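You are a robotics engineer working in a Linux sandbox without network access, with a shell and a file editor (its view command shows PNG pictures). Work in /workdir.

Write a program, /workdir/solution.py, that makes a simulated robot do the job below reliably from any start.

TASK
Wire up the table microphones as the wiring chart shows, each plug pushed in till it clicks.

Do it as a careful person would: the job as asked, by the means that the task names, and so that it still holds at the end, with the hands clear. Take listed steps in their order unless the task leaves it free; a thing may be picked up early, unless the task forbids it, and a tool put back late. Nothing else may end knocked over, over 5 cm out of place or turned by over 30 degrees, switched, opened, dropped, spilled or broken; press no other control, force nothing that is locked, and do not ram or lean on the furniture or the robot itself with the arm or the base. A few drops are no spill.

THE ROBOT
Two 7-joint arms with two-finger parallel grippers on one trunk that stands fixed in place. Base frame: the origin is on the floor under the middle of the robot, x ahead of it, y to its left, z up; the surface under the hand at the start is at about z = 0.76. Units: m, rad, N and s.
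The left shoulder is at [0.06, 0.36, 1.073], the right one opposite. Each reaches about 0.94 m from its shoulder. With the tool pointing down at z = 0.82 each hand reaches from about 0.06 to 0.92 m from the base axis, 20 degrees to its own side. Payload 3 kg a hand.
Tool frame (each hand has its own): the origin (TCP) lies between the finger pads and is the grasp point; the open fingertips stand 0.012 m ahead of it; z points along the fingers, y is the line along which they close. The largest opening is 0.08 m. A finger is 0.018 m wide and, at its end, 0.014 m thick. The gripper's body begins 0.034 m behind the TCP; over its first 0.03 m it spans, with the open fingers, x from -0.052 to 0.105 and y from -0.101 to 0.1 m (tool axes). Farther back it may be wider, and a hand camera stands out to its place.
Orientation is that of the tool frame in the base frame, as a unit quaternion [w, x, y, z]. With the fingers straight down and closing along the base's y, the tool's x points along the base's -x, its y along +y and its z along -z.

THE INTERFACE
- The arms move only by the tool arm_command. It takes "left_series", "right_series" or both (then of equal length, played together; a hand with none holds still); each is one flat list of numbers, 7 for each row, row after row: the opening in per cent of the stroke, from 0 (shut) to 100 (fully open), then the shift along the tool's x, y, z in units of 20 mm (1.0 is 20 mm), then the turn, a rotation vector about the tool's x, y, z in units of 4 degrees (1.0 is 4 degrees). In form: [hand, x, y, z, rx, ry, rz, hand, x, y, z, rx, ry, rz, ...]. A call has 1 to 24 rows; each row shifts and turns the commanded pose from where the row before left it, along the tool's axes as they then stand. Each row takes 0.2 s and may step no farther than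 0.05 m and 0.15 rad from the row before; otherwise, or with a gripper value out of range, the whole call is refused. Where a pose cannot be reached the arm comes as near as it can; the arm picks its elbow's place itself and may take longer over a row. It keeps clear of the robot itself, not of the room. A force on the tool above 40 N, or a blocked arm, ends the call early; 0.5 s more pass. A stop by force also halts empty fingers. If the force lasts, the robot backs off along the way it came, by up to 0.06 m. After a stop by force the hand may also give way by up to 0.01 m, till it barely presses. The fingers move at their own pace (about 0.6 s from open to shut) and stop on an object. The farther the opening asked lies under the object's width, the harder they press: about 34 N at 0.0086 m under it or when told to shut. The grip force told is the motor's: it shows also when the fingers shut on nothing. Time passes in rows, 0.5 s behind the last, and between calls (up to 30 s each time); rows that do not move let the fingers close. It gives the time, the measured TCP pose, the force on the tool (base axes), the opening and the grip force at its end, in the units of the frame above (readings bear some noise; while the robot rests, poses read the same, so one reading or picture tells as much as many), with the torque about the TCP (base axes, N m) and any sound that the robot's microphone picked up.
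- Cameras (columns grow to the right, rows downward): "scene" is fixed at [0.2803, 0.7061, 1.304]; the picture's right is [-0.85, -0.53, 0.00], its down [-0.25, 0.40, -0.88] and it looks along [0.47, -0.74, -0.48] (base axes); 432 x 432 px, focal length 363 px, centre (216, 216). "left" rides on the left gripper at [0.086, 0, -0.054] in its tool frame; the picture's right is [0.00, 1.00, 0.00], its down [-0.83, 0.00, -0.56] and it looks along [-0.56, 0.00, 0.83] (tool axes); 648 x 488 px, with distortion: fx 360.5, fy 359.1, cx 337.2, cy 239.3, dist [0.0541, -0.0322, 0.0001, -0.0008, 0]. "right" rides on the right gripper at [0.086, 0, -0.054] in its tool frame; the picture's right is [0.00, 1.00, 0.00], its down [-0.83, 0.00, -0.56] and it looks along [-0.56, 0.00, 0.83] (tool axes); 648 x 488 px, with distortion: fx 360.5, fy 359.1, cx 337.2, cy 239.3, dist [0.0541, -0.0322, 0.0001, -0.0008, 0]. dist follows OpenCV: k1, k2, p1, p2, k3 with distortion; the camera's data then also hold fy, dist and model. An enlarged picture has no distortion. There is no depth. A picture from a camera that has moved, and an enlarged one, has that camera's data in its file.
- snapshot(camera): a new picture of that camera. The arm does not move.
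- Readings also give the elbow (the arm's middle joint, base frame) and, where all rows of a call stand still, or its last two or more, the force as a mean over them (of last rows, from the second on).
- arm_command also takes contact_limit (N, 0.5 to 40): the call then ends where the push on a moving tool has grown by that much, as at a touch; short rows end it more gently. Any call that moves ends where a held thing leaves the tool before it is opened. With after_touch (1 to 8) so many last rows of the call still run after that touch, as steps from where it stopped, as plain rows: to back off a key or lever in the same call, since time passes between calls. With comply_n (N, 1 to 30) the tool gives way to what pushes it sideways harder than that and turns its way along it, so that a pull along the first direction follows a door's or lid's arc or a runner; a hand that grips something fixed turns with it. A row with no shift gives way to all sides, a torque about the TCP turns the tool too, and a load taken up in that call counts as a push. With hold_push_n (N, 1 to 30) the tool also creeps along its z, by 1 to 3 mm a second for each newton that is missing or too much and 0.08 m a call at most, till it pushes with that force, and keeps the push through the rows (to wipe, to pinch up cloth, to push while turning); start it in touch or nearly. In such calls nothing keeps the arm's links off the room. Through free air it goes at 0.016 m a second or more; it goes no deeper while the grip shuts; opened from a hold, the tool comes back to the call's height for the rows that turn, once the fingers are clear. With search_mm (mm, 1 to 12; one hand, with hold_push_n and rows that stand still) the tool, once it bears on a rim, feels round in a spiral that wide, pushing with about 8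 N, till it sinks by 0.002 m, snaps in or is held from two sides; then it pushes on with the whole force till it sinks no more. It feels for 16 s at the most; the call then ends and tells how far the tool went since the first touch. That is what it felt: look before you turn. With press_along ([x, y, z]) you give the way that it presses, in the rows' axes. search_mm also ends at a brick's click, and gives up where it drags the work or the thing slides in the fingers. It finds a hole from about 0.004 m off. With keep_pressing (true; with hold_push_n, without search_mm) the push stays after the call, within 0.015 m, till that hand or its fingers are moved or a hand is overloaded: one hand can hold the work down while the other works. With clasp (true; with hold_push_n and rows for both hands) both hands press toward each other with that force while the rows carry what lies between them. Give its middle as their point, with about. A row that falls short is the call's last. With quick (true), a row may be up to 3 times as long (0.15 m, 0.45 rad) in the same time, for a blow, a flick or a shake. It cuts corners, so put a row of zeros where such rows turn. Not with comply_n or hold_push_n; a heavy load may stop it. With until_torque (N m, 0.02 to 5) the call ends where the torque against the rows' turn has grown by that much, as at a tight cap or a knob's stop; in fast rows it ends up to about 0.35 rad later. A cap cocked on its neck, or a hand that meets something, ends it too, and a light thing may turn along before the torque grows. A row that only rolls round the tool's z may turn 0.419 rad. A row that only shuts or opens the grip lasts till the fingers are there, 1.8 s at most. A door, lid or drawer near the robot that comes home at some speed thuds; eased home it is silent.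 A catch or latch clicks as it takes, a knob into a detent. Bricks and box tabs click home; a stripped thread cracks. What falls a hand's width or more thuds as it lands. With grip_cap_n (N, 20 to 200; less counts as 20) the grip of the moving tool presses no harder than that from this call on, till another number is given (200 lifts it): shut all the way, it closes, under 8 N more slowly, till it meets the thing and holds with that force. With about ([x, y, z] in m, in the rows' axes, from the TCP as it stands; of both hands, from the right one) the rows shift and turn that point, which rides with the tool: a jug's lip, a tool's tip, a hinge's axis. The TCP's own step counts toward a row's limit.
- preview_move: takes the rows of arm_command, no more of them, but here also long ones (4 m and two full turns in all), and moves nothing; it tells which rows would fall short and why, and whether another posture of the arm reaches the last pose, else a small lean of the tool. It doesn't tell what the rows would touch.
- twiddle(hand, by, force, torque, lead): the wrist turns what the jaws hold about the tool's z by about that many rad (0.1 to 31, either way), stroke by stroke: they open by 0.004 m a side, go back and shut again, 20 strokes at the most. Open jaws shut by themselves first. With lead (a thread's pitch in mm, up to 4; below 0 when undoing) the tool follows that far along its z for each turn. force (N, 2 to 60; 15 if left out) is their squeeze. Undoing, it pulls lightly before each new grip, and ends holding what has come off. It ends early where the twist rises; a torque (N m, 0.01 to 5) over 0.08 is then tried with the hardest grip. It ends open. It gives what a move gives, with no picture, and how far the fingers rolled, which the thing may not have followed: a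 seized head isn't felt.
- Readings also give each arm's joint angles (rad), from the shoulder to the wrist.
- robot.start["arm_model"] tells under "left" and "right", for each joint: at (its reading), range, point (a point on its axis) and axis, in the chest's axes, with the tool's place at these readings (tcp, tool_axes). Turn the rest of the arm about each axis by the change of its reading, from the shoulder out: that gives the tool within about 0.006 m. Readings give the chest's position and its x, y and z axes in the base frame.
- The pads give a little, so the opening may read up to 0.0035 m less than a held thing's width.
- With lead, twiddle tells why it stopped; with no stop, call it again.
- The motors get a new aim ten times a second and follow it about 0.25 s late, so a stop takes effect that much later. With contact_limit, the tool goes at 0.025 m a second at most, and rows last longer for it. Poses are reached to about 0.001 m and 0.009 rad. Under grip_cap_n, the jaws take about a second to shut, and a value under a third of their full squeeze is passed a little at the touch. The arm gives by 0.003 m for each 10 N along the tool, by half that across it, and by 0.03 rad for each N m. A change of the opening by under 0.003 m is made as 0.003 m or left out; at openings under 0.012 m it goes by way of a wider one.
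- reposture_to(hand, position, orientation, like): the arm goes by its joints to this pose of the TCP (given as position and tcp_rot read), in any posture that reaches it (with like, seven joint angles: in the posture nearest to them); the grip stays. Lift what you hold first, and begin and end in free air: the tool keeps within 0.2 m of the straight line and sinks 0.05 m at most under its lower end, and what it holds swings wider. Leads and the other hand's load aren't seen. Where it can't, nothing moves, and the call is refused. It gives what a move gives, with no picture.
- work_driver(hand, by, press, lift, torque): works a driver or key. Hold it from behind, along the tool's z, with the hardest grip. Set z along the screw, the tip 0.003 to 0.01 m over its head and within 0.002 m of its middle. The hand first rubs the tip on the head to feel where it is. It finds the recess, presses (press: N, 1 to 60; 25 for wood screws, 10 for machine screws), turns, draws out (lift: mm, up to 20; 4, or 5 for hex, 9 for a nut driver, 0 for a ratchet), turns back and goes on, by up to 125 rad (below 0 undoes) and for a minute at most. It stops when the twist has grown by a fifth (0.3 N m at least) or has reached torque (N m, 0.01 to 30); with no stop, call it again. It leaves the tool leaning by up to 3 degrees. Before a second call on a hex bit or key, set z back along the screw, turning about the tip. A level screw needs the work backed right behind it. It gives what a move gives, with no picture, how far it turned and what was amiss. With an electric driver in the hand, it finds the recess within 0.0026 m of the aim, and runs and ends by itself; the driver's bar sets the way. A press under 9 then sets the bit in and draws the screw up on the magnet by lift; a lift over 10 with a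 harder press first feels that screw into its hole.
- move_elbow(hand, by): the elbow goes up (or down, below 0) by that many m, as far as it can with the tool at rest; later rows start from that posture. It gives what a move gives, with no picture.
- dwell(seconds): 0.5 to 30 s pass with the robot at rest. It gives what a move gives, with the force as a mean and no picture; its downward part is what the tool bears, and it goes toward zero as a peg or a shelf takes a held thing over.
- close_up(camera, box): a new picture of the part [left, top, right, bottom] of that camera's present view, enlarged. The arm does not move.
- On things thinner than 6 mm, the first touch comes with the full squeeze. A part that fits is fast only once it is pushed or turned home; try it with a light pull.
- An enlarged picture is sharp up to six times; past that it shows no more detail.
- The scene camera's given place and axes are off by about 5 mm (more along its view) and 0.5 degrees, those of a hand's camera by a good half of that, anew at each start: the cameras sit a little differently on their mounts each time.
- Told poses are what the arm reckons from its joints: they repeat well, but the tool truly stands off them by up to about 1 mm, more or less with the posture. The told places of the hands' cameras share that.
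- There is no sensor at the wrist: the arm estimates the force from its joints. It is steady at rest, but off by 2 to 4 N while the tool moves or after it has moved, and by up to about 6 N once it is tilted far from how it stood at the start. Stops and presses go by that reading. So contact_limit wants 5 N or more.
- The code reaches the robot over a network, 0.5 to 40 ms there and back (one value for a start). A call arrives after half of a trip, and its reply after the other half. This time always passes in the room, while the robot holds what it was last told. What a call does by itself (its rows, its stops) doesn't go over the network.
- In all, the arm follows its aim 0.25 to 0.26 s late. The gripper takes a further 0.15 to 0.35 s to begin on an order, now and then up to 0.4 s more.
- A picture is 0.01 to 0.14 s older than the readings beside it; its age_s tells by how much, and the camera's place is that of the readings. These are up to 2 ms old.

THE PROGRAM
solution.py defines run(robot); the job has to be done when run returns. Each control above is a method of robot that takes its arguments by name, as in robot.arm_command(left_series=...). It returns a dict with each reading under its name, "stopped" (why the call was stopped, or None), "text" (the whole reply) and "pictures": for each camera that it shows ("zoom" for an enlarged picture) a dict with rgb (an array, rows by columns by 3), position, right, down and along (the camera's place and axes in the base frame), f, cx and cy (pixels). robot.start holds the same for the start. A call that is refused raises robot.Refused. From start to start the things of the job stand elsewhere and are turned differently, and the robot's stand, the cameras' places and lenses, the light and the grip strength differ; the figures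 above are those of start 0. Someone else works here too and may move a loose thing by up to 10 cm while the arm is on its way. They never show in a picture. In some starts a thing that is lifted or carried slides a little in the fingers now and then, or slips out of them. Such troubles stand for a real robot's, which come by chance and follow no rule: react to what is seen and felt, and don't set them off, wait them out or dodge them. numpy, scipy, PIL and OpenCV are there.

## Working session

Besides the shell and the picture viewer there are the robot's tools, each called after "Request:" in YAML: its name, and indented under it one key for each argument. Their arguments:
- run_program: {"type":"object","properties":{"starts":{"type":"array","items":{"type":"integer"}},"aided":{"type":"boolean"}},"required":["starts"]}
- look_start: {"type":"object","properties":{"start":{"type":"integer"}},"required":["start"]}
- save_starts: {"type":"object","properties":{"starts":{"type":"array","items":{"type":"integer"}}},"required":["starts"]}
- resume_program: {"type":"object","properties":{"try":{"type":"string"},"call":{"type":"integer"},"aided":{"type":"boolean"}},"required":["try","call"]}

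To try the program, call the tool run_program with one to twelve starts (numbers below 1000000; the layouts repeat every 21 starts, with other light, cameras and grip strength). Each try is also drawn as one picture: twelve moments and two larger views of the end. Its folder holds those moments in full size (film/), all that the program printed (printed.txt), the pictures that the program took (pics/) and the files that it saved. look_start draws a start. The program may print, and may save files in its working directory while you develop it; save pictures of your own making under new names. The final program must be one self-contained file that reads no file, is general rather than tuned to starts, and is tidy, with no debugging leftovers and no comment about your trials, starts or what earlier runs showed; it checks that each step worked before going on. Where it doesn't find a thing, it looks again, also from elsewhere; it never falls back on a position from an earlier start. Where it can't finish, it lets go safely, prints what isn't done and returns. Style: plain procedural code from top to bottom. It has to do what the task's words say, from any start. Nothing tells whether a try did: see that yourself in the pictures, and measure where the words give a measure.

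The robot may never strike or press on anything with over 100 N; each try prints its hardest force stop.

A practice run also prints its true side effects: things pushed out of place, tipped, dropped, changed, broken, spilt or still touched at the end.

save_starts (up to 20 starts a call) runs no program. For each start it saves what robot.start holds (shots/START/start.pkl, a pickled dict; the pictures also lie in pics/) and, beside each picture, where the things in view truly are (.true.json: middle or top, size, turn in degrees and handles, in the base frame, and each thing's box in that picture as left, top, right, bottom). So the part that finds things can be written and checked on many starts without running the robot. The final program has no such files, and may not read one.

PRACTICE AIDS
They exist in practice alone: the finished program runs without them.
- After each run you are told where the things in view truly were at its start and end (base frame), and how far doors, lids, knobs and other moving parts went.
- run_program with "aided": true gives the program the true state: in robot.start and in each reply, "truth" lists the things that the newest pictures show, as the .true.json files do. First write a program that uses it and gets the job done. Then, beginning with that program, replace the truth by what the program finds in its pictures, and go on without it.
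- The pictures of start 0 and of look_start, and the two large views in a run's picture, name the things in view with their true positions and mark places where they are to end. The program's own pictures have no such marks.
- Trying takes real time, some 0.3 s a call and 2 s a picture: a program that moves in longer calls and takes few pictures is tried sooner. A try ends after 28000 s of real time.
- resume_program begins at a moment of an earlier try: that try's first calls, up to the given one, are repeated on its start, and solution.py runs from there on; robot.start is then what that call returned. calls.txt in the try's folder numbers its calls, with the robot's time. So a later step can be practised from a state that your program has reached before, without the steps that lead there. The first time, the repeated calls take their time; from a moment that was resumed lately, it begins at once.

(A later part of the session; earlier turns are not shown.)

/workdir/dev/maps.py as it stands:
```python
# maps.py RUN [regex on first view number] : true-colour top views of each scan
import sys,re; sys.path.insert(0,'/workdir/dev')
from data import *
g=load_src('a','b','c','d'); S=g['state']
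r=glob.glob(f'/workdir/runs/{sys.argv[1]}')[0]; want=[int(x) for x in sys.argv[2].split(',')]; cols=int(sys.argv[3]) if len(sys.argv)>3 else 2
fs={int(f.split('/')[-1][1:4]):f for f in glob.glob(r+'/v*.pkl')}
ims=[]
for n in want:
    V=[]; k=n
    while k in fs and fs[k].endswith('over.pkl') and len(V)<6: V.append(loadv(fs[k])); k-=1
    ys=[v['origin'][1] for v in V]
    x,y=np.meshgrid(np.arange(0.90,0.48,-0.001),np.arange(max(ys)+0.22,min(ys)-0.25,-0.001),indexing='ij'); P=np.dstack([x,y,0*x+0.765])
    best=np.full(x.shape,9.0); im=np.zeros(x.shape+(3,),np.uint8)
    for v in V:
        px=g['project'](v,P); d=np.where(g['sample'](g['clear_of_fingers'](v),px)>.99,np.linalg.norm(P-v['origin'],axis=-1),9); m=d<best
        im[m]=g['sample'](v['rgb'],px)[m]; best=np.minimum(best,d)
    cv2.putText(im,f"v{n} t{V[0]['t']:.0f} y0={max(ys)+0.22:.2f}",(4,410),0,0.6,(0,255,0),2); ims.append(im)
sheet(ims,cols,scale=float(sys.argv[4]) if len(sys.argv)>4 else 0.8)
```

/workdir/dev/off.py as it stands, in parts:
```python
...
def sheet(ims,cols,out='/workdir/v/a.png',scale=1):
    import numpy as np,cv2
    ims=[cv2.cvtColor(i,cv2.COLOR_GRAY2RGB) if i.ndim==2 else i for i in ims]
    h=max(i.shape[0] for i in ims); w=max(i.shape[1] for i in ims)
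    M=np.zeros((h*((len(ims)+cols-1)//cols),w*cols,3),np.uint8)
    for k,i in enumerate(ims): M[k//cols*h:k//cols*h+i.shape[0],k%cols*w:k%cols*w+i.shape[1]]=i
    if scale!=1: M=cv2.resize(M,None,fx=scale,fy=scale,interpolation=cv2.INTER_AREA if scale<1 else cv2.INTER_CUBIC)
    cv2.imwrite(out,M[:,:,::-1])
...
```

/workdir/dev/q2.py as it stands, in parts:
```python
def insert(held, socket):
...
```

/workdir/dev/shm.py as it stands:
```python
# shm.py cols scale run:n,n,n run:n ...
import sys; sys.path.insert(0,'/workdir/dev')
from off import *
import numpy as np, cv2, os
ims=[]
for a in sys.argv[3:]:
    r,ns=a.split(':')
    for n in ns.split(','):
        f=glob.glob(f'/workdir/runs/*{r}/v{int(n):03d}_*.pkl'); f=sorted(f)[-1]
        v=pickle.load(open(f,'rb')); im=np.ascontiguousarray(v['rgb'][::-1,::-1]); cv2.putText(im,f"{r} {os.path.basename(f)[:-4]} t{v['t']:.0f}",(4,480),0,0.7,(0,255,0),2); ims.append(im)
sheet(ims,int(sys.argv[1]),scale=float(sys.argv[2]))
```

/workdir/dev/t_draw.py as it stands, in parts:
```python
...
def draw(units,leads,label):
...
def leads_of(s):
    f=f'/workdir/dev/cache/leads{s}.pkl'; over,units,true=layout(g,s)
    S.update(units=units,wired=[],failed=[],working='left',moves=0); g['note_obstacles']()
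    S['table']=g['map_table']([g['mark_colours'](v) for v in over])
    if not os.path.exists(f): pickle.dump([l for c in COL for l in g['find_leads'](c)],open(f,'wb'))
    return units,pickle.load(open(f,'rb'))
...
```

```bash
cd /workdir; python3 dev/lg.py '038_start69' | cut -c1-260 | head -50; python3 dev/maps.py '038_start69' 91,95,100,185 2 0.9
```

```text
== 038_start69

[21|7|c16] rake c11.1 left .69 .12 .77 .64 .11 .77
[37|10|c26] LINE L30 c8 @0.64,0.09,-94 way1 t5.5 push 1:14 2:19 3:21 |SHOULDERS push 1:9 2:14 3:9*
[89|17|c73] S1 IN L30b c2 @0.61,0.40,82 t1.0 t3.5>5.3>8.0 |side21 0,-0.6,-1 sq5:-7/-14.5*
[151|25|c122] S2 IN R20 c6 @0.65,-0.17,82 w14.7 t8.2 |side29 f0.42 4,-1.4,-0 sq5:-8/-13.9*
[211|33|c165] S1 OUT R20 c1 @0.61,-0.34,-96 |sock -3,0,0 t5.4>6.3 |side37 2,-1.0,3 sq7:-4/15.2*
[271|41|c209] move_plug c6.8 .64 -.37 -95.5 right 20 0 .00 .00 .0 .61 -.49 -100.5 w14.7
[301|46|c230] S2 OUT R20 c3 @0.68,-0.18,78 w14.7 t9.0 |side50 4,-0.6,2 sq5:-7/14.2*
[357|54|c274] S3 IN R20 c0 @0.62,-0.40,-94 t4.7>5.5 |side58 1,-1.8,4 sq8:-4/-13.4 g10 STOP40 sq9:-3/-12.9 g2 |side59 f0.41 10,0.6,0 sq4:-10/-13.7*
[436|63|c337] rake c12.4 right .73 -.43 .77 .68 -.42 .77
[454|67|c349] move_plug c8.1 .69 -.49 -81.5 right 10 10 .00 .00 1.0 .63 -.61 -101.7 w14.7
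[482|72|c369] rake c7.3 right .70 -.34 .77 .66 -.32 .77
[503|76|c381] S3 OUT R20 c8 @0.65,-0.28,84 |sock 4,2,-2 w14.7 t5.8 |side80 2,-1.0,4 sq6:-5/12.7*
[564|84|c426] S4 IN R20 c0 @0.63,-0.56,-88 w14.7 t3.5>4.7>7.0 |side88 3,-1.0,-0 sq6:-7/-14.1 g10 STOP40 sq7:-6/-14.0*
[620|91|c470] move_plug c10.2 .65 .33 75.5 left 10 -10 .00 .00 1.0 .63 .49 89.8 STOP40
[644|95|c487] USB L30 c13 @0.64,0.48,94 |hov 0.31 |ROLL OVER
[672|100|c507] move_plug c9.3 .65 .48 85.5 left 20 0 .00 .00 .0 .61 .48 96.6 |hov 0.33 |ROLL OVER
[697|104|c525] move_plug c15.9 .64 .48 91.5 left 20 0 .00 .00 .0 .61 .52 96.0 |hov 0.34 |ROLL OVER
[723|108|c543] move_plug c15.1 .65 .48 84.5 left 10 0 .00 .00 .4 .61 .48 96.6 |hov 0.35 |ROLL OVER
[747|112|c560] rake c14.3 left .66 .41 .77 .61 .41 .77
[764|115|c570] USB L30 c13 @0.60,0.48,94 |hov 0.31 |ROLL OVER
[793|120|c590] USB L30 c13 @0.62,0.48,87 |hov 0.30 |ROLL OVER
[821|125|c610] USB L30b c17 @0.60,0.48,93 |hov 0.30 |ROLL OVER
[848|130|c627] USB L30b c17 @0.62,0.48,88 |hov 0.30 |ROLL OVER
[877|135|c647] rake c15.4 left .59 .43 .77 .64 .44 .77
[895|138|c657] rake c16.3 left .64 .41 .77 .69 .40 .77 STOP40
[927|145|c677] USB L30 c13 @0.69,0.48,88 |hov 0.30 |ROLL OVER
[955|150|c697] USB L30 c13 @0.70,0.48,78 |hov 0.28 |ROLL OVER
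[984|155|c717] move_plug c14.2 .69 .48 84.5 left 20 0 .00 .00 .0 .61 .56 96.6 |hov 0.33 |ROLL OVER
[1010|159|c735] USB L30b c17 @0.71,0.48,77 |hov 0.28 |ROLL OVER
[1039|164|c755] rake c11.3 left .70 .41 .77 .65 .41 .77
[1057|167|c765] rake c12.4 left .65 .39 .77 .60 .39 .77
[1075|170|c775] rake c13.4 left .59 .39 .77 .64 .39 .77
[1094|173|c785] rake c15.8 left .62 .44 .77 .73 .46 .77
[1116|176|c796] USB L30 c10 @0.76,0.51,73 |hov 0.27
[1132|181|c806] rake c12.9 left .68 .24 .77 .63 .25 .77
[1150|184|c816] USB L30 c4 @0.62,0.20,-102 |hov 0.33 |ROLL OVER
[1177|189|c833] USB L30 c4 @0.63,0.19,-103 |hov 0.32 |ROLL OVER
[1217|198|c863] USB L30b c7 @0.62,0.20,-107 |hov 0.30 |ROLL OVER
[1246|203|c881] rake c7.9 left .65 .22 .77 .60 .23 .77
[1262|206|c891] USB L30 c8 @0.59,0.20,-110 |hov 0.30 |landed 9.3 |hov 0.30 |landed 9.3 |hov 0.30 |landed 9.1
[1301|213|c920] move_plug c8.2 .75 .49 57.0 left 20 0 .00 .00 .0 .70 .49 68.8 |hov 0.30 |ROLL OVER
[1326|217|c937] move_plug c9.3 .73 .49 64.5 left 20 0 .00 .00 .0 .61 .53 86.6 |hov 0.30 |ROLL OVER
[1353|221|c955] USB L30b c15 @0.59,0.20,-112 |hov 0.29 |landed 10.9 |hov 0.31 |ROLL OVER
[1391|227|c982] USB L30 c12 @0.57,0.21,-118 |hov 0.28 |landed 6.9 |hov 0.28 |ROLL OVER
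[1426|233|c1006] rake c13.2 left .59 .26 .77 .64 .24 .77
[1443|236|c1016] rake c14.9 left .67 .30 .77 .62 .32 .77
[1460|239|c1026] rake c15.9 left .59 .29 .77 .66 .28 .77
[1478|242|c1036] USB L30b c13 @0.75,0.51,63 |hov 0.25Traceback (most recent call last):
  File "/workdir/dev/maps.py", line 12, in <module>
    x,y=np.meshgrid(np.arange(0.90,0.48,-0.001),np.arange(max(ys)+0.22,min(ys)-0.25,-0.001),indexing='ij'); P=np.dstack([x,y,0*x+0.765])
                                                          ~~~^^^^
ValueError: max() iterable argument is empty
```

View /workdir/v/a.png

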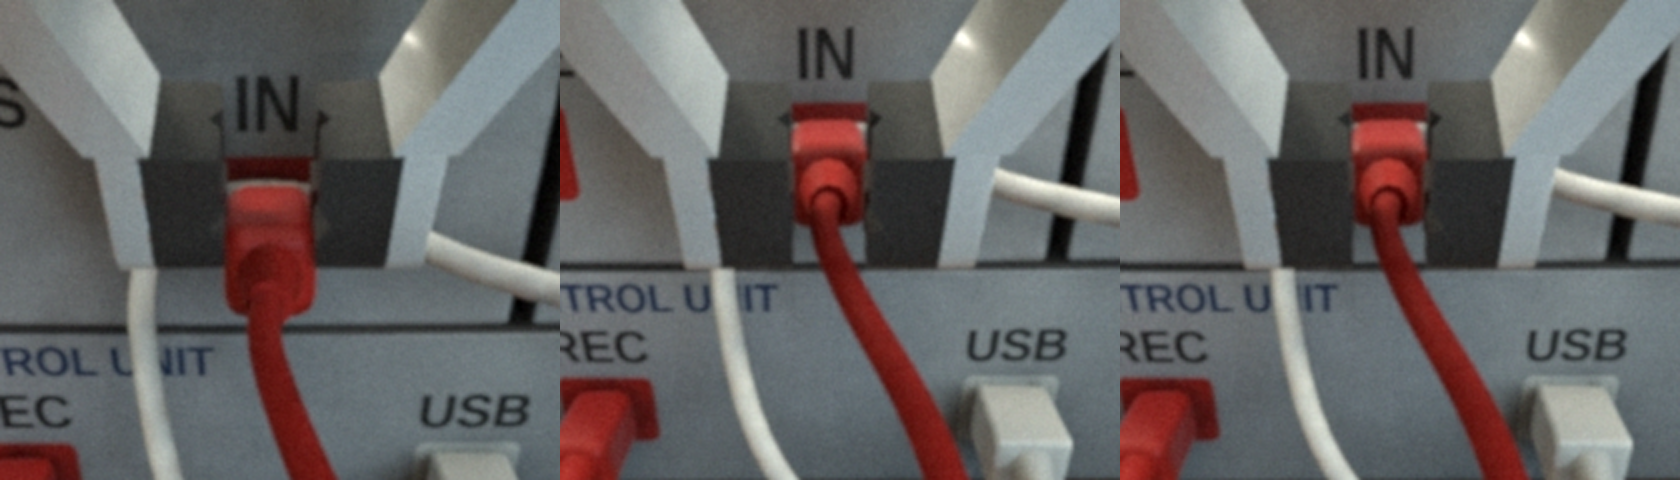

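```bash
cd /workdir; python3 dev/maps.py '038_start69' 7,17,91,95,100,184 3 0.75
```

```text
(no output)
```

View /workdir/v/a.png

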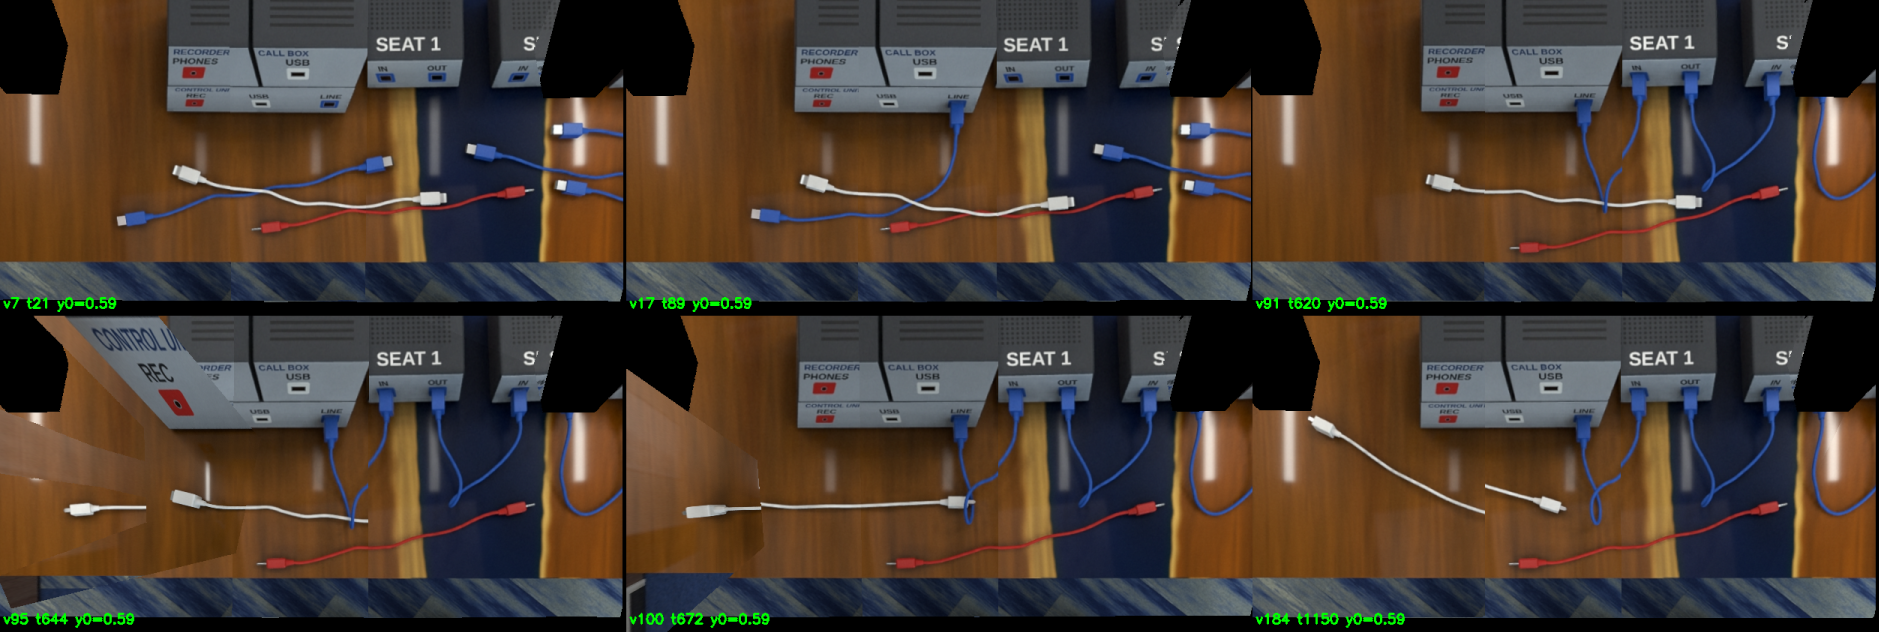

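```bash
cd /workdir; awk -F'[][|]' '$2>=615 && $2<=700' runs/038_start69/log.txt | cut -c1-330; ls runs/038_start69 | sed -n '90,106p' | tr '\n' ' '; grep -n "^4[6-9][0-9]\b" runs/038_start69/calls.txt | head -3; sed -n '468,490p' runs/038_start69/calls.txt | cut -c1-200
```

```text
[620|91|c470] SCAN ['control USB', 'call box USB'] [] [[3, 33]]
[620|91|c470]  step move_plug cost 10.2 [[[0.656, 0.339], 75.5], 'left', [10, -10, 0.004, 0.006, 1.0], [[0.637, 0.499], 89.8]] of [[10.2, 'm'], [10.3, 'p'], [13.7, 'r'], [18.6, 'p'], [22.7, 'r']]
[626|92|c472]   hover left white fit 0.56 [-1.0, 0.411] 0.696
[629|92|c475]   gripped 0.015 [-1.8, 0.0, 14.4] [[0.652, 0.335, 0.78], 76.0, 10.1, -10.1] [-1.4, 0.1, 5.7]
[630|92|c476]   carry way 0 0.008
[635|92|c479]    stopped left stopped in row 5 (left hand): the force on the tool passed its limit at 40 N (the readings are from after the stop); the commanded pose is now the mea [[0.637, 0.495, 0.78], 89.9, 9.9, -0.154]
[644|95|c487] SCAN ['control USB', 'call box USB'] [] [[2, 34]]
[644|95|c487]  step plug_up cost 13.1 [[[0.642, 0.483], 94.5], 'control USB', 'left', [30, 0, 0.011, 0.004, 0.6]] of [[13.1, 'p'], [14.3, 'm'], [16.0, 'r'], [16.3, 'm'], [18.2, 'r'], [inf, 'p']]
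[649|96|c489]   socket control USB left moved [0.17, -1.0] turned 1.0
[654|97|c491]   hover left white fit 0.308 [-0.583, 3.2] 0.961
[659|97|c497]   gripped 0.0122 [-3.0, 0.0, 16.4] [[0.643, 0.475, 0.779], 95.5, 30.0, 0.201] [0.3, 1.4, 0.2]
[659|97|c497]   ROLL OVER
[672|100|c507] SCAN ['control USB', 'call box USB'] [] [[2, 34]]
[672|100|c507]  step move_plug cost 9.3 [[[0.657, 0.484], 85.5], 'left', [20, 0, 0.005, 0.0055, 0.0], [[0.615, 0.484], 96.6]] of [[9.3, 'm'], [13.2, 'p'], [16.0, 'r'], [18.3, 'r'], [inf, 'p']]
[679|101|c509]   hover left white fit 0.328 [-0.554, -0.886] 1.6
[684|101|c515]   gripped 0.0122 [0.201, 0.0, 14.1] [[0.656, 0.478, 0.78], 87.1, 20.1, -0.396] [-0.3, -0.4, 0.3]
[684|101|c515]   ROLL OVER
[697|104|c525] SCAN ['control USB', 'call box USB'] [] [[2, 34]]
[697|104|c525]  step move_plug cost 15.9 [[[0.645, 0.483], 91.5], 'left', [20, 0, 0.005, 0.0055, 0.0], [[0.615, 0.523], 96.0]] of [[15.9, 'm'], [16.8, 'p'], [19.3, 'r'], [19.4, 'r'], [20.9, 'm'], [inf, 'p']]
v083_over.pkl v084_over.pkl v085_socket.pkl v086_hover.pkl v087_before.pkl v088_side.pkl v089_over.pkl v090_over.pkl v091_over.pkl v092_hover.pkl v093_over.pkl v094_over.pkl v095_over.pkl v096_socket.pkl v097_hover.pkl v098_over.pkl v099_over.pkl 460:460 608.3 s arm_command
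461:461 609.3 s arm_command
462:462 610.4 s arm_command
468 618.1 s snapshot
469 619.7 s arm_command
470 619.7 s snapshot
471 625.7 s arm_command
472 625.7 s snapshot
473 626.6 s arm_command
474 628.1 s arm_command
475 629.3 s arm_command
476 630.2 s arm_command
477 632.7 s arm_command
478 633.6 s arm_command
479 635.4 s arm_command
480 636.5 s arm_command
481 637.6 s arm_command
482 641.1 s arm_command
483 641.2 s snapshot
484 642.5 s arm_command
485 642.5 s snapshot
486 644.0 s arm_command
487 644.0 s snapshot
488 649.0 s arm_command
489 649.0 s snapshot
490 653.5 s arm_command
```

```bash
cd /workdir; python3 dev/shm.py 3 0.9 038_start69:92,93,94,97,102,186
```

```text
(no output)
```

View /workdir/v/a.png

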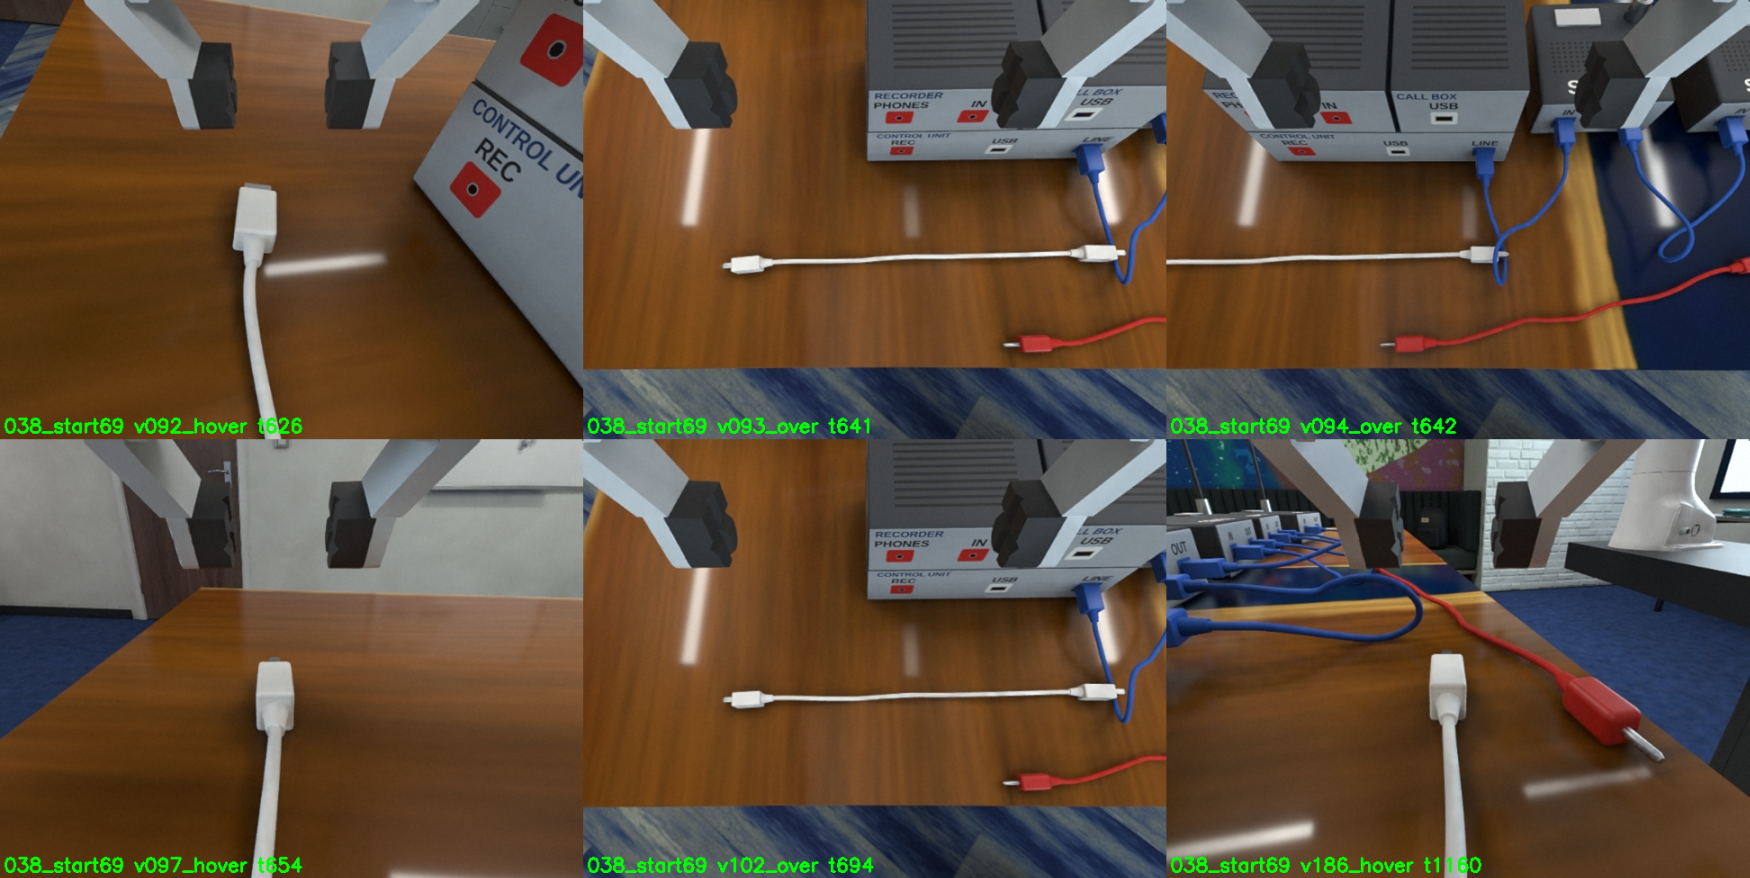

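```bash
cd /workdir; sed -i "s/fs\[k\].endswith('over.pkl')/fs[k].endswith('_over.pkl')/" dev/maps.py; python3 dev/lg.py '038_start59' | cut -c1-260 | head -32; grep -c "ROLL OVER" runs/03[048]*/log.txt | tr '\n' ' '
```

```text
== 038_start59

[22|7|c16] rake c11.1 left .71 .27 .77 .63 .24 .77
[41|10|c26] LINE L30 c9 @0.62,0.30,98 t7.7 push 2:14 4:12 6:14*
[77|16|c52] rake c7.0 left .70 .02 .77 .67 -.03 .77
[93|19|c62] S1 IN L30 c5 @0.67,-0.08,-88 w15.4 t4.6>6.9 |side23 -2,-0.0,2 sq8:-5/-14.4 g15 STOP( the force on the tool passed its limit at 47) sq9:-3/-14.4 g0 |side24 f0.38 10,0.7,-0 sq3:-11/-13.7*
[172|28|c125] S1 OUT R20 c4 @0.58,-0.10,94 |sock 4,0,-0 t7.9 |side32 -0,0.5,1 sq6:-6/14.0 g10 STOP40 sq7:-4/13.4*
[235|36|c170] S2 IN L20 c0 @0.60,-0.17,-103 t4.3>6.1 |side40 -1,0.9,-0 sq8:-3/-13.0*
[301|44|c219] move_plug c9.2 .71 -.09 106.0 right 10 -10 .00 .00 1.0 .61 .10 106.2 w15.4
[331|49|c241] S2 OUT R20 c7 @0.61,0.08,113 |sock 4,0,-1 t3.5>4.0>5.5>9.1 |side53 2,2.2,-0 sq7:-8/15.9 g13 STOP40 sq8:-6/16.8 g5 |side54 7,1.5,-2 sq2:-12/14.8 g10 STOP( the force on the tool passed its limit at 46) sq3:-16/14.7 g0 |side55 1,0.6,-2 sq7:-8/15.4*
[434|59|c322] rake c6.2 right .71 -.23 .77 .65 -.27 .77
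[455|63|c334] S3 IN R20 c0 @0.66,-0.33,-83 |sock 4,-2,0 |landed 79.3 |landed 92.2 |landed 92.7
[493|71|c365] S3 IN R10 c4 @0.66,-0.33,-83 t2.9>4.2>5.5>8.1 |side75 1,1.6,-1 sq5:-9/-14.0*
[550|79|c408] rake c17.1 left .73 -.07 .77 .61 -.01 .77
[582|83|c423] S4 IN R20 c17 @0.65,-0.09,-53 |landed 98.3 |landed 100.1 |landed 100.5
[623|91|c456] S4 IN R10 c21 @0.65,-0.09,-53 w15.4 t9.2 |side95 f0.07 12,-3.0,2
[667|99|c486] rake c8.3 right .73 -.33 .77 .63 -.36 .77
[692|103|c498] S4 IN R20 c2 @0.64,-0.42,-88 |sock 2,-4,0 |landed 38.9 |landed 35.8 |landed 35.1
[731|111|c529] S4 IN R10 c6 @0.64,-0.42,-90 t6.2 |side115 -2,1.3,-0 sq7:-5/-13.7*
[791|119|c575] S3 OUT R20 c1 @0.61,-0.13,166 |SOCKET NOT SEEN |side124 f0.10 10,3.8,-10
[817|128|c595] S3 OUT R20 c0 @0.61,-0.13,163 |SOCKET NOT SEEN |side133 f0.11 10,3.6,-11
[843|137|c615] S3 OUT R20 c0 @0.60,-0.13,163 |SOCKET NOT SEEN |side142 f0.10 10,3.6,-11
[869|146|c635] S3 OUT R20 c0 @0.60,-0.13,163 |SOCKET NOT SEEN |side151 f0.11 10,3.6,-11
[896|155|c655] S3 OUT R20 c0 @0.60,-0.13,163 |SOCKET NOT SEEN |side160 f0.11 10,3.6,-11
[922|164|c675] S3 OUT R20 c0 @0.60,-0.13,163 |SOCKET NOT SEEN |side169 f0.10 10,3.6,-11
[950|172|c694] move_plug c7.6 .61 .46 84.5 left 20 0 .00 .00 .0 .63 .54 90.6
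[979|176|c714] USB L30 c13 @0.64,0.54,90 way1 t1.4 push 3:13 5:12 7:15*
[1016|182|c742] rake c6.7 left .64 .29 .77 .64 .24 .77
[1033|185|c752] call box USB L20 c1 @0.60,0.08,-63 t2.7 push 1:11 3:11 5:12*
[1068|191|c782] move_plug c6.4 .57 .34 111.5 left 20 0 .00 .00 .0 .61 .42 86.1
[1094|195|c799] REC L30 c2 @0.62,0.43,88 t0.6 push 5:16 6:18 9:15*
[1133|201|c832] recorder IN L20 c1 @0.60,0.10,-98 t6.9 push 2:16 4:16 6:17*
runs/030_start42/log.txt:0 runs/030_start43/log.txt:0 runs/030_start44/log.txt:0 runs/030_start46/log.txt:0 runs/034_start47/log.txt:0 runs/034_start48/log.txt:0 runs/034_start50/log.txt:0 runs/034_start51/log.txt:0 runs/038_start55/log.txt:0 runs/038_start59/log.txt:0 runs/038_start60/log.txt:0 runs/038_start61/log.txt:0 runs/038_start65/log.txt:0 runs/038_start69/log.txt:19 
```

```bash
cd /workdir; python3 dev/maps.py '038_start59' 28,44,49,59,63,79,83,99,119 3 0.6
```

```text
(no output)
```

View /workdir/v/a.png

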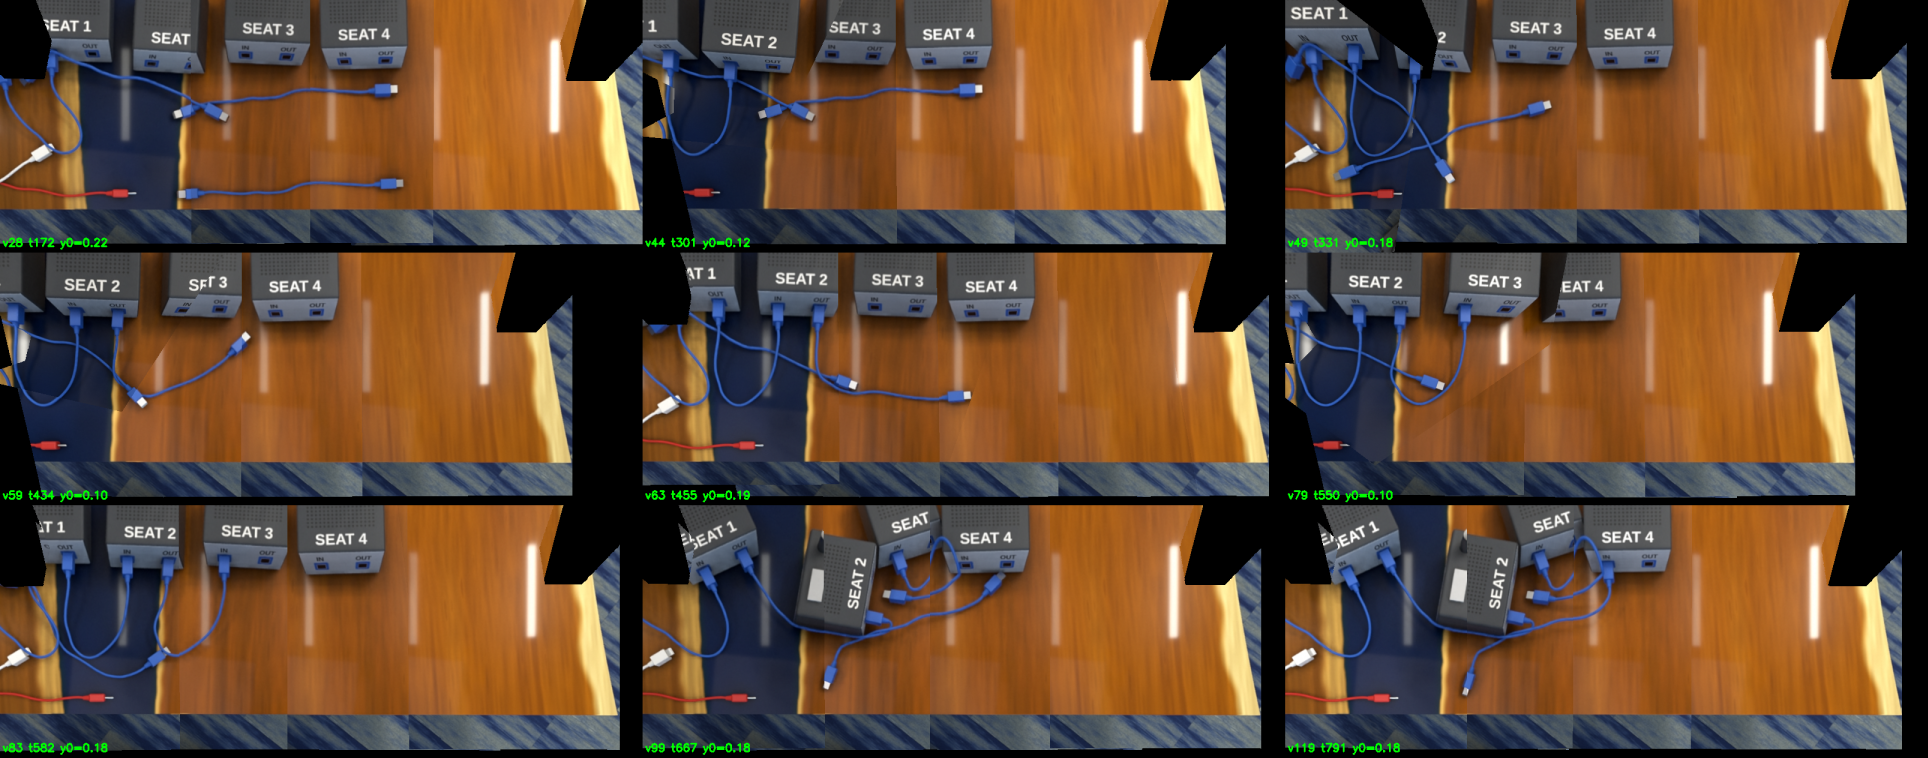

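```bash
cd /workdir; cat dev/data.py; cat dev/t_plan.py | head -60; ls dev; ls shots | head -30
```

```text
import sys,os; sys.path.insert(0,'/workdir/dev')
from off import *
import numpy as np, cv2
def loadv(f):
    v=pickle.load(open(f,'rb')); v['rgb']=v['rgb'].astype(np.float32); return v
def true_plugs(g,truth):
    out=[]; k=-1
    for t in truth or []:
        if 'lead' in t['name']: k+=1
        elif 'plug' in t['name']:
            c=t['name'].split()[0]; h=t['yaw']+90
            out.append({'colour':c,'heading':h,'tilt':t['tilt'],'lead':k,'place':np.array(t['centre'])-g['ahead'](h)*(g['TIP_LENGTH'][c]-g['BOOT_LENGTH'])/2})
    return out
def layout(g,s):
    f=f'/workdir/dev/cache/l{s}.pkl'
    if not os.path.exists(f):
        os.makedirs('/workdir/dev/cache',exist_ok=True)
        if s<10:
            import t_units; V=t_units.prep(s); gg=t_units.g
            units=gg['find_units']([v for n,v in V.items() if n[0]=='u' or 'right' in n]); over=[v for n,v in V.items() if n[0]=='o']; allv=list(V.values())
        else:
            allv=[loadv(x) for x in sorted(glob.glob(f'/workdir/runs/025_start{s}/v*.pkl'))]; over=allv[4:]; units=allv[-1]['units']; gg=g
        if units:
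            for u in units.values(): gg['fit_unit'](u,allv)
        plugs=[]
        for v in over:
            for p in true_plugs(g,v['truth']):
                if not any(np.linalg.norm(p['place']-q['place'])<0.004 for q in plugs): plugs.append(p)
        pickle.dump((over,units,plugs),open(f,'wb'))
    return pickle.load(open(f,'rb'))
import sys; sys.path.insert(0,'/workdir/dev')
from t_draw import *
def f(x):
    if isinstance(x,(float,np.floating)): return round(float(x),2)
    if isinstance(x,(np.ndarray,tuple,list)): return [f(y) for y in x]
    return x
last={}
g['dbg']=lambda *a: None
for n in ('plug_up','move_plug','rake'):
    def fn(*a,n=n): last['s']=(n,a)
    fn.__name__=n; g[n]=fn
ims=[]
for s in range(20):
    units,leads=leads_of(s); im=draw(units,leads,str(s)); t0=time.time()
    for pair in (g['CHART'][0],g['CHART'][1]):
        S['moves']=0; last.clear()
        L=[l for l in leads if l['plugs'][0]['colour']=='blue']
        if len(L)<4 and pair==g['CHART'][0]: continue
        L.sort(key=lambda l:-l['cord'][:,1].mean()); L=L[:1] if pair==g['CHART'][0] else L[-3:]
        g['next_step'](L,pair)
        if not last: continue
        n,a=last['s']
        if n=='plug_up': cv2.arrowedLine(im,px(a[0]['place']),px(g['plug_in'](a[1])['place']),(0,255,0),1,tipLength=.1)
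        if n=='move_plug': cv2.arrowedLine(im,px(a[0]['place']),px(a[3]['place']),(255,160,0),2,tipLength=.15)
        if n=='rake': cv2.arrowedLine(im,px(a[1]),px(a[2]),(255,0,255),2,tipLength=.2)
    print(round(time.time()-t0),end=' '); ims.append(im)
sheet(ims,2)
cache
charts.py
data.py
dbg.py
e1.py
e2.py
e3.py
e4.py
e4lib.py
e5.py
e6.py
e7.py
e8.py
f1.py
f2.py
f3.py
g1.py
g2.py
g3.py
lg.py
lib0.py
lib1.py
maps.py
mk.sh
mont.py
off.py
ortho.py
p1.py
p10.py
p11.py
p12.py
p2.py
p3.py
p4.py
p5.py
p6.py
p7.py
p8.py
p9.py
q1.py
q2.py
q3.py
q4.py
q5.py
sh.py
shm.py
t_along.py
t_draw.py
t_empty.py
t_face.py
t_false.py
t_follow.py
t_held.py
t_hover.py
t_labels.py
t_leads.py
t_lev.py
t_ortho.py
t_plan.py
t_room.py
t_room2.py
t_side.py
t_step.py
t_u2.py
t_units.py
t_wide.py
t_zoomheld.py
0
1
10
11
12
13
14
15
16
17
18
19
2
3
4
5
6
7
8
9
```

```bash
cd /workdir; cat dev/t_draw.py; cat > dev/t_all.py <<'E'
import sys; sys.path.insert(0,'/workdir/dev')
from t_draw import *
ims=[]
for s in map(int,sys.argv[1].split(',')):
    units,leads=leads_of(s); ims.append(draw(units,leads,str(s)))
sheet(ims,2)
E
python3 dev/t_all.py 0,1,2,3,4,5,6,7,8,9,10,11,12,13,14,15,16,17,18,19
```

```text
import sys; sys.path.insert(0,'/workdir/dev')
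from data import *
g=load_src(); S=g['state']; g['dbg']=lambda *a:None; ims=[]
COL={'blue':(60,120,255),'white':(255,255,255),'red':(255,60,60)}
def px(p): return int((0.62-p[1])/0.002),int((0.88-p[0])/0.002)
def draw(units,leads,label):
    im=np.zeros((185,680,3),np.uint8)+35; im[px([.545,0])[1]:]=0
    for u in units.values():
        a=[u['place']+k*u['size'][1]/2*g['leftward'](u['heading'])+d*u['size'][0]*g['ahead'](u['heading']) for k,d in ((-1,0),(1,0),(1,1),(-1,1))]
        cv2.fillConvexPoly(im,np.array([px(p) for p in a]),(110,110,110))
        for n in u['sockets']:
            if u['sockets'][n][2]<.8: cv2.circle(im,px(g['socket_place'](u,n)),3,COL[u['sockets'][n][0]],-1)
    for l in leads:
        c=COL[l['plugs'][0]['colour']]; cv2.polylines(im,[np.array([px(p) for p in l['cord']])],False,c,1,cv2.LINE_AA)
        for p in l['plugs']:
            cv2.line(im,px(p['place']-.013*g['ahead'](p['heading'])),px(p['place']+.018*g['ahead'](p['heading'])),c,5)
            ok=[gr for gr in g['UPRIGHT_GRIPS']+g['LOW_GRIPS']+g['ROLLED_GRIPS'] if g['hand_room'](*g['grip_stance'](p,gr))>.002]
            t='X' if not ok else ('r' if all(gr[1] for gr in ok) else '')
            cv2.putText(im,t,(px(p['place'])[0]-4,px(p['place'])[1]-6),0,.45,(255,255,0),1)
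    cv2.putText(im,label,(4,20),0,0.6,(0,255,0),2); return im
def leads_of(s):
    f=f'/workdir/dev/cache/leads{s}.pkl'; over,units,true=layout(g,s)
    S.update(units=units,wired=[],failed=[],working='left',moves=0); g['note_obstacles']()
    S['table']=g['map_table']([g['mark_colours'](v) for v in over])
    if not os.path.exists(f): pickle.dump([l for c in COL for l in g['find_leads'](c)],open(f,'wb'))
    return units,pickle.load(open(f,'rb'))
if __name__=='__main__':
    for s in range(20):
        if layout(g,s)[1]: ims.append(draw(*leads_of(s),str(s)))
    sheet(ims,2)
```

View /workdir/v/a.png

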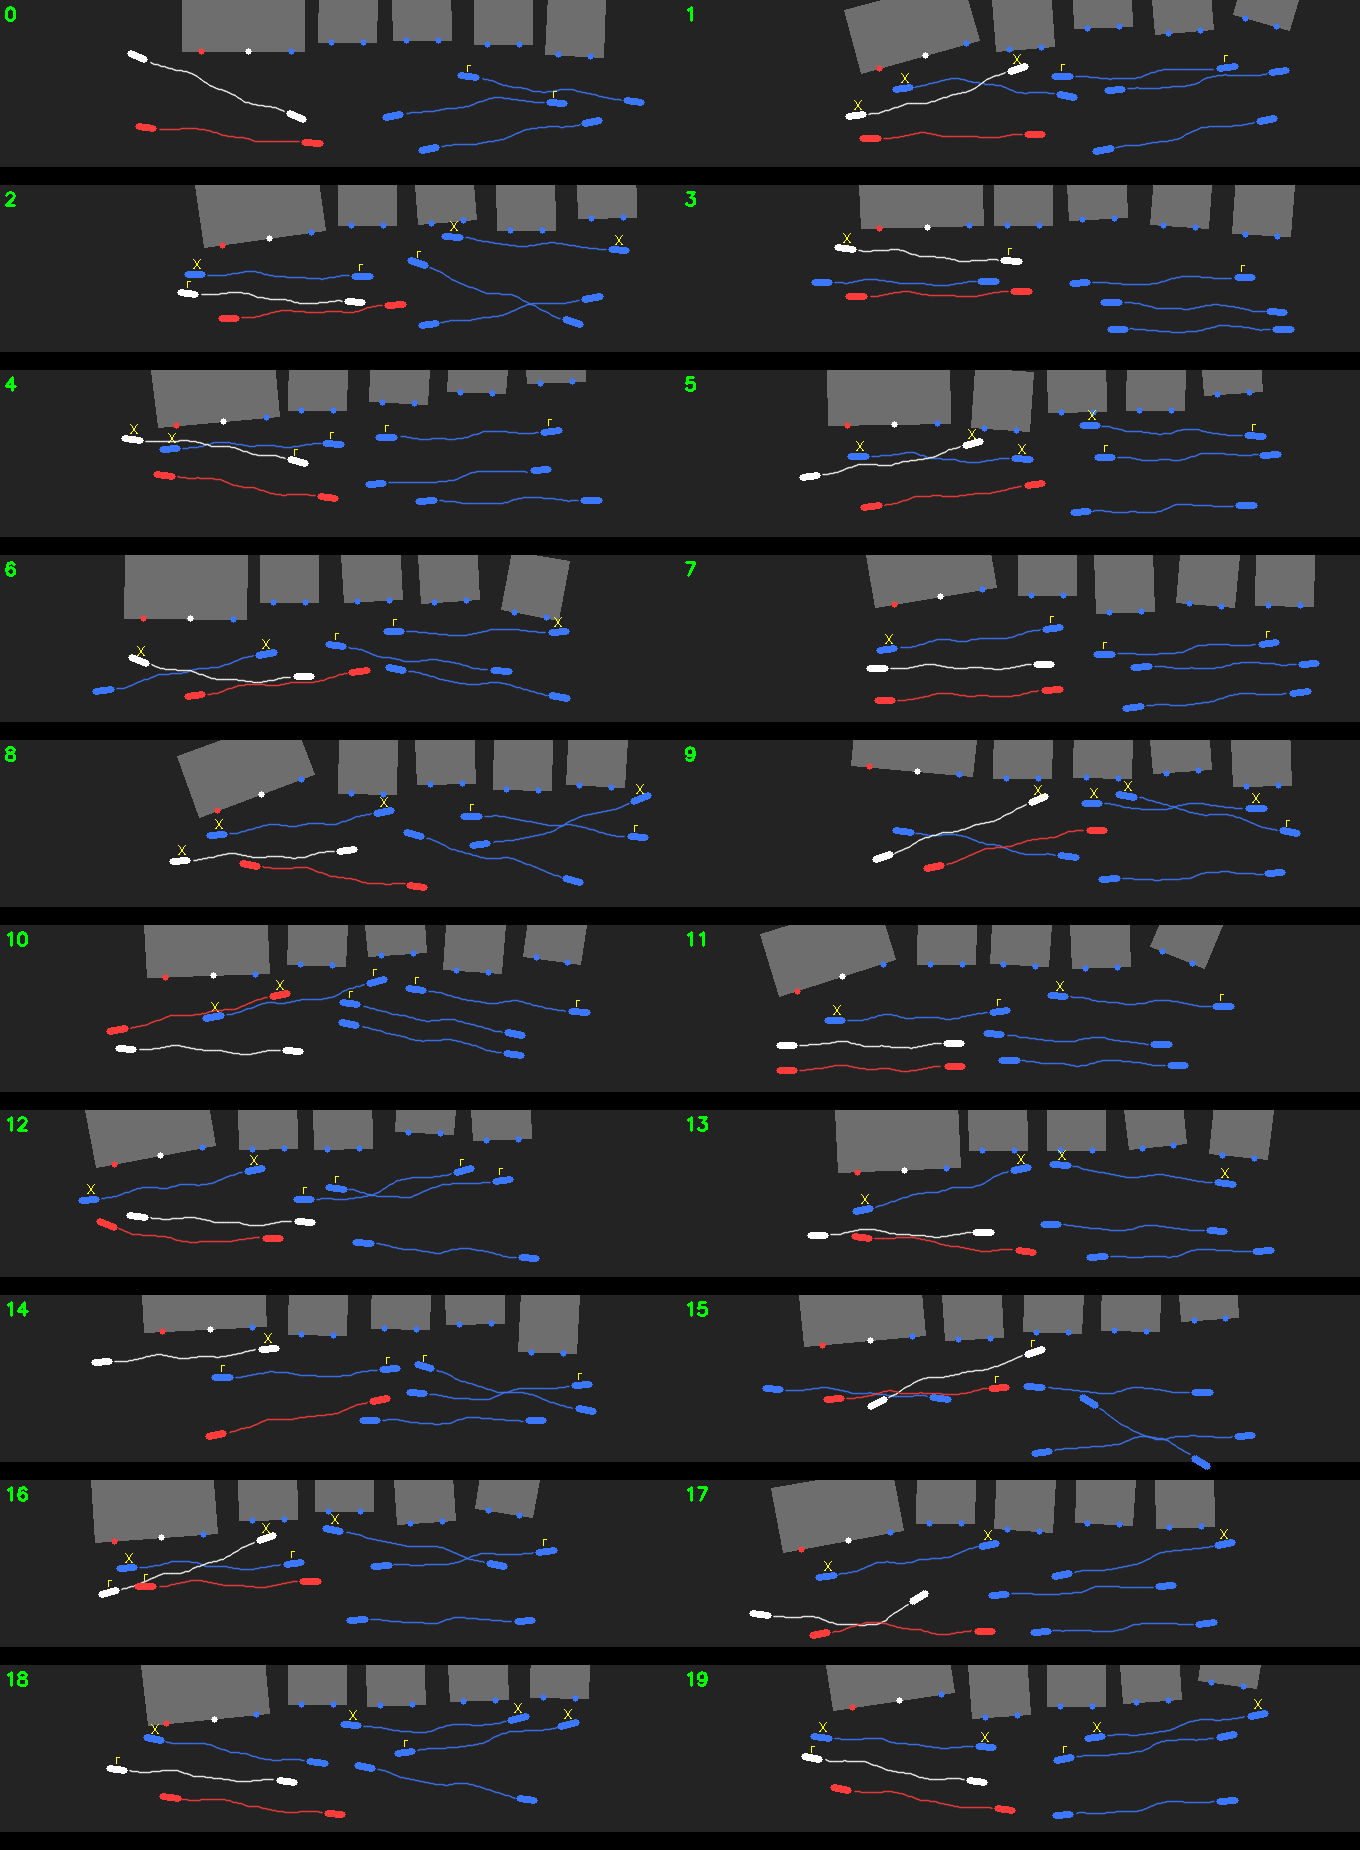

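```bash
cd /workdir; python3 dev/maps.py '038_start59' 7,10,16,19 2 0.8; cp v/a.png v/b.png; python3 dev/shm.py 3 0.8 038_start59:21,22,23,24,25,29; python3 -c "
import cv2,numpy as np
a=cv2.imread('v/a.png');b=cv2.imread('v/b.png');w=max(a.shape[1],b.shape[1])
p=lambda x:np.pad(x,((0,0),(0,w-x.shape[1]),(0,0)))
cv2.imwrite('v/a.png',np.vstack([p(b),p(a)]))"
```

```text
(no output)
```

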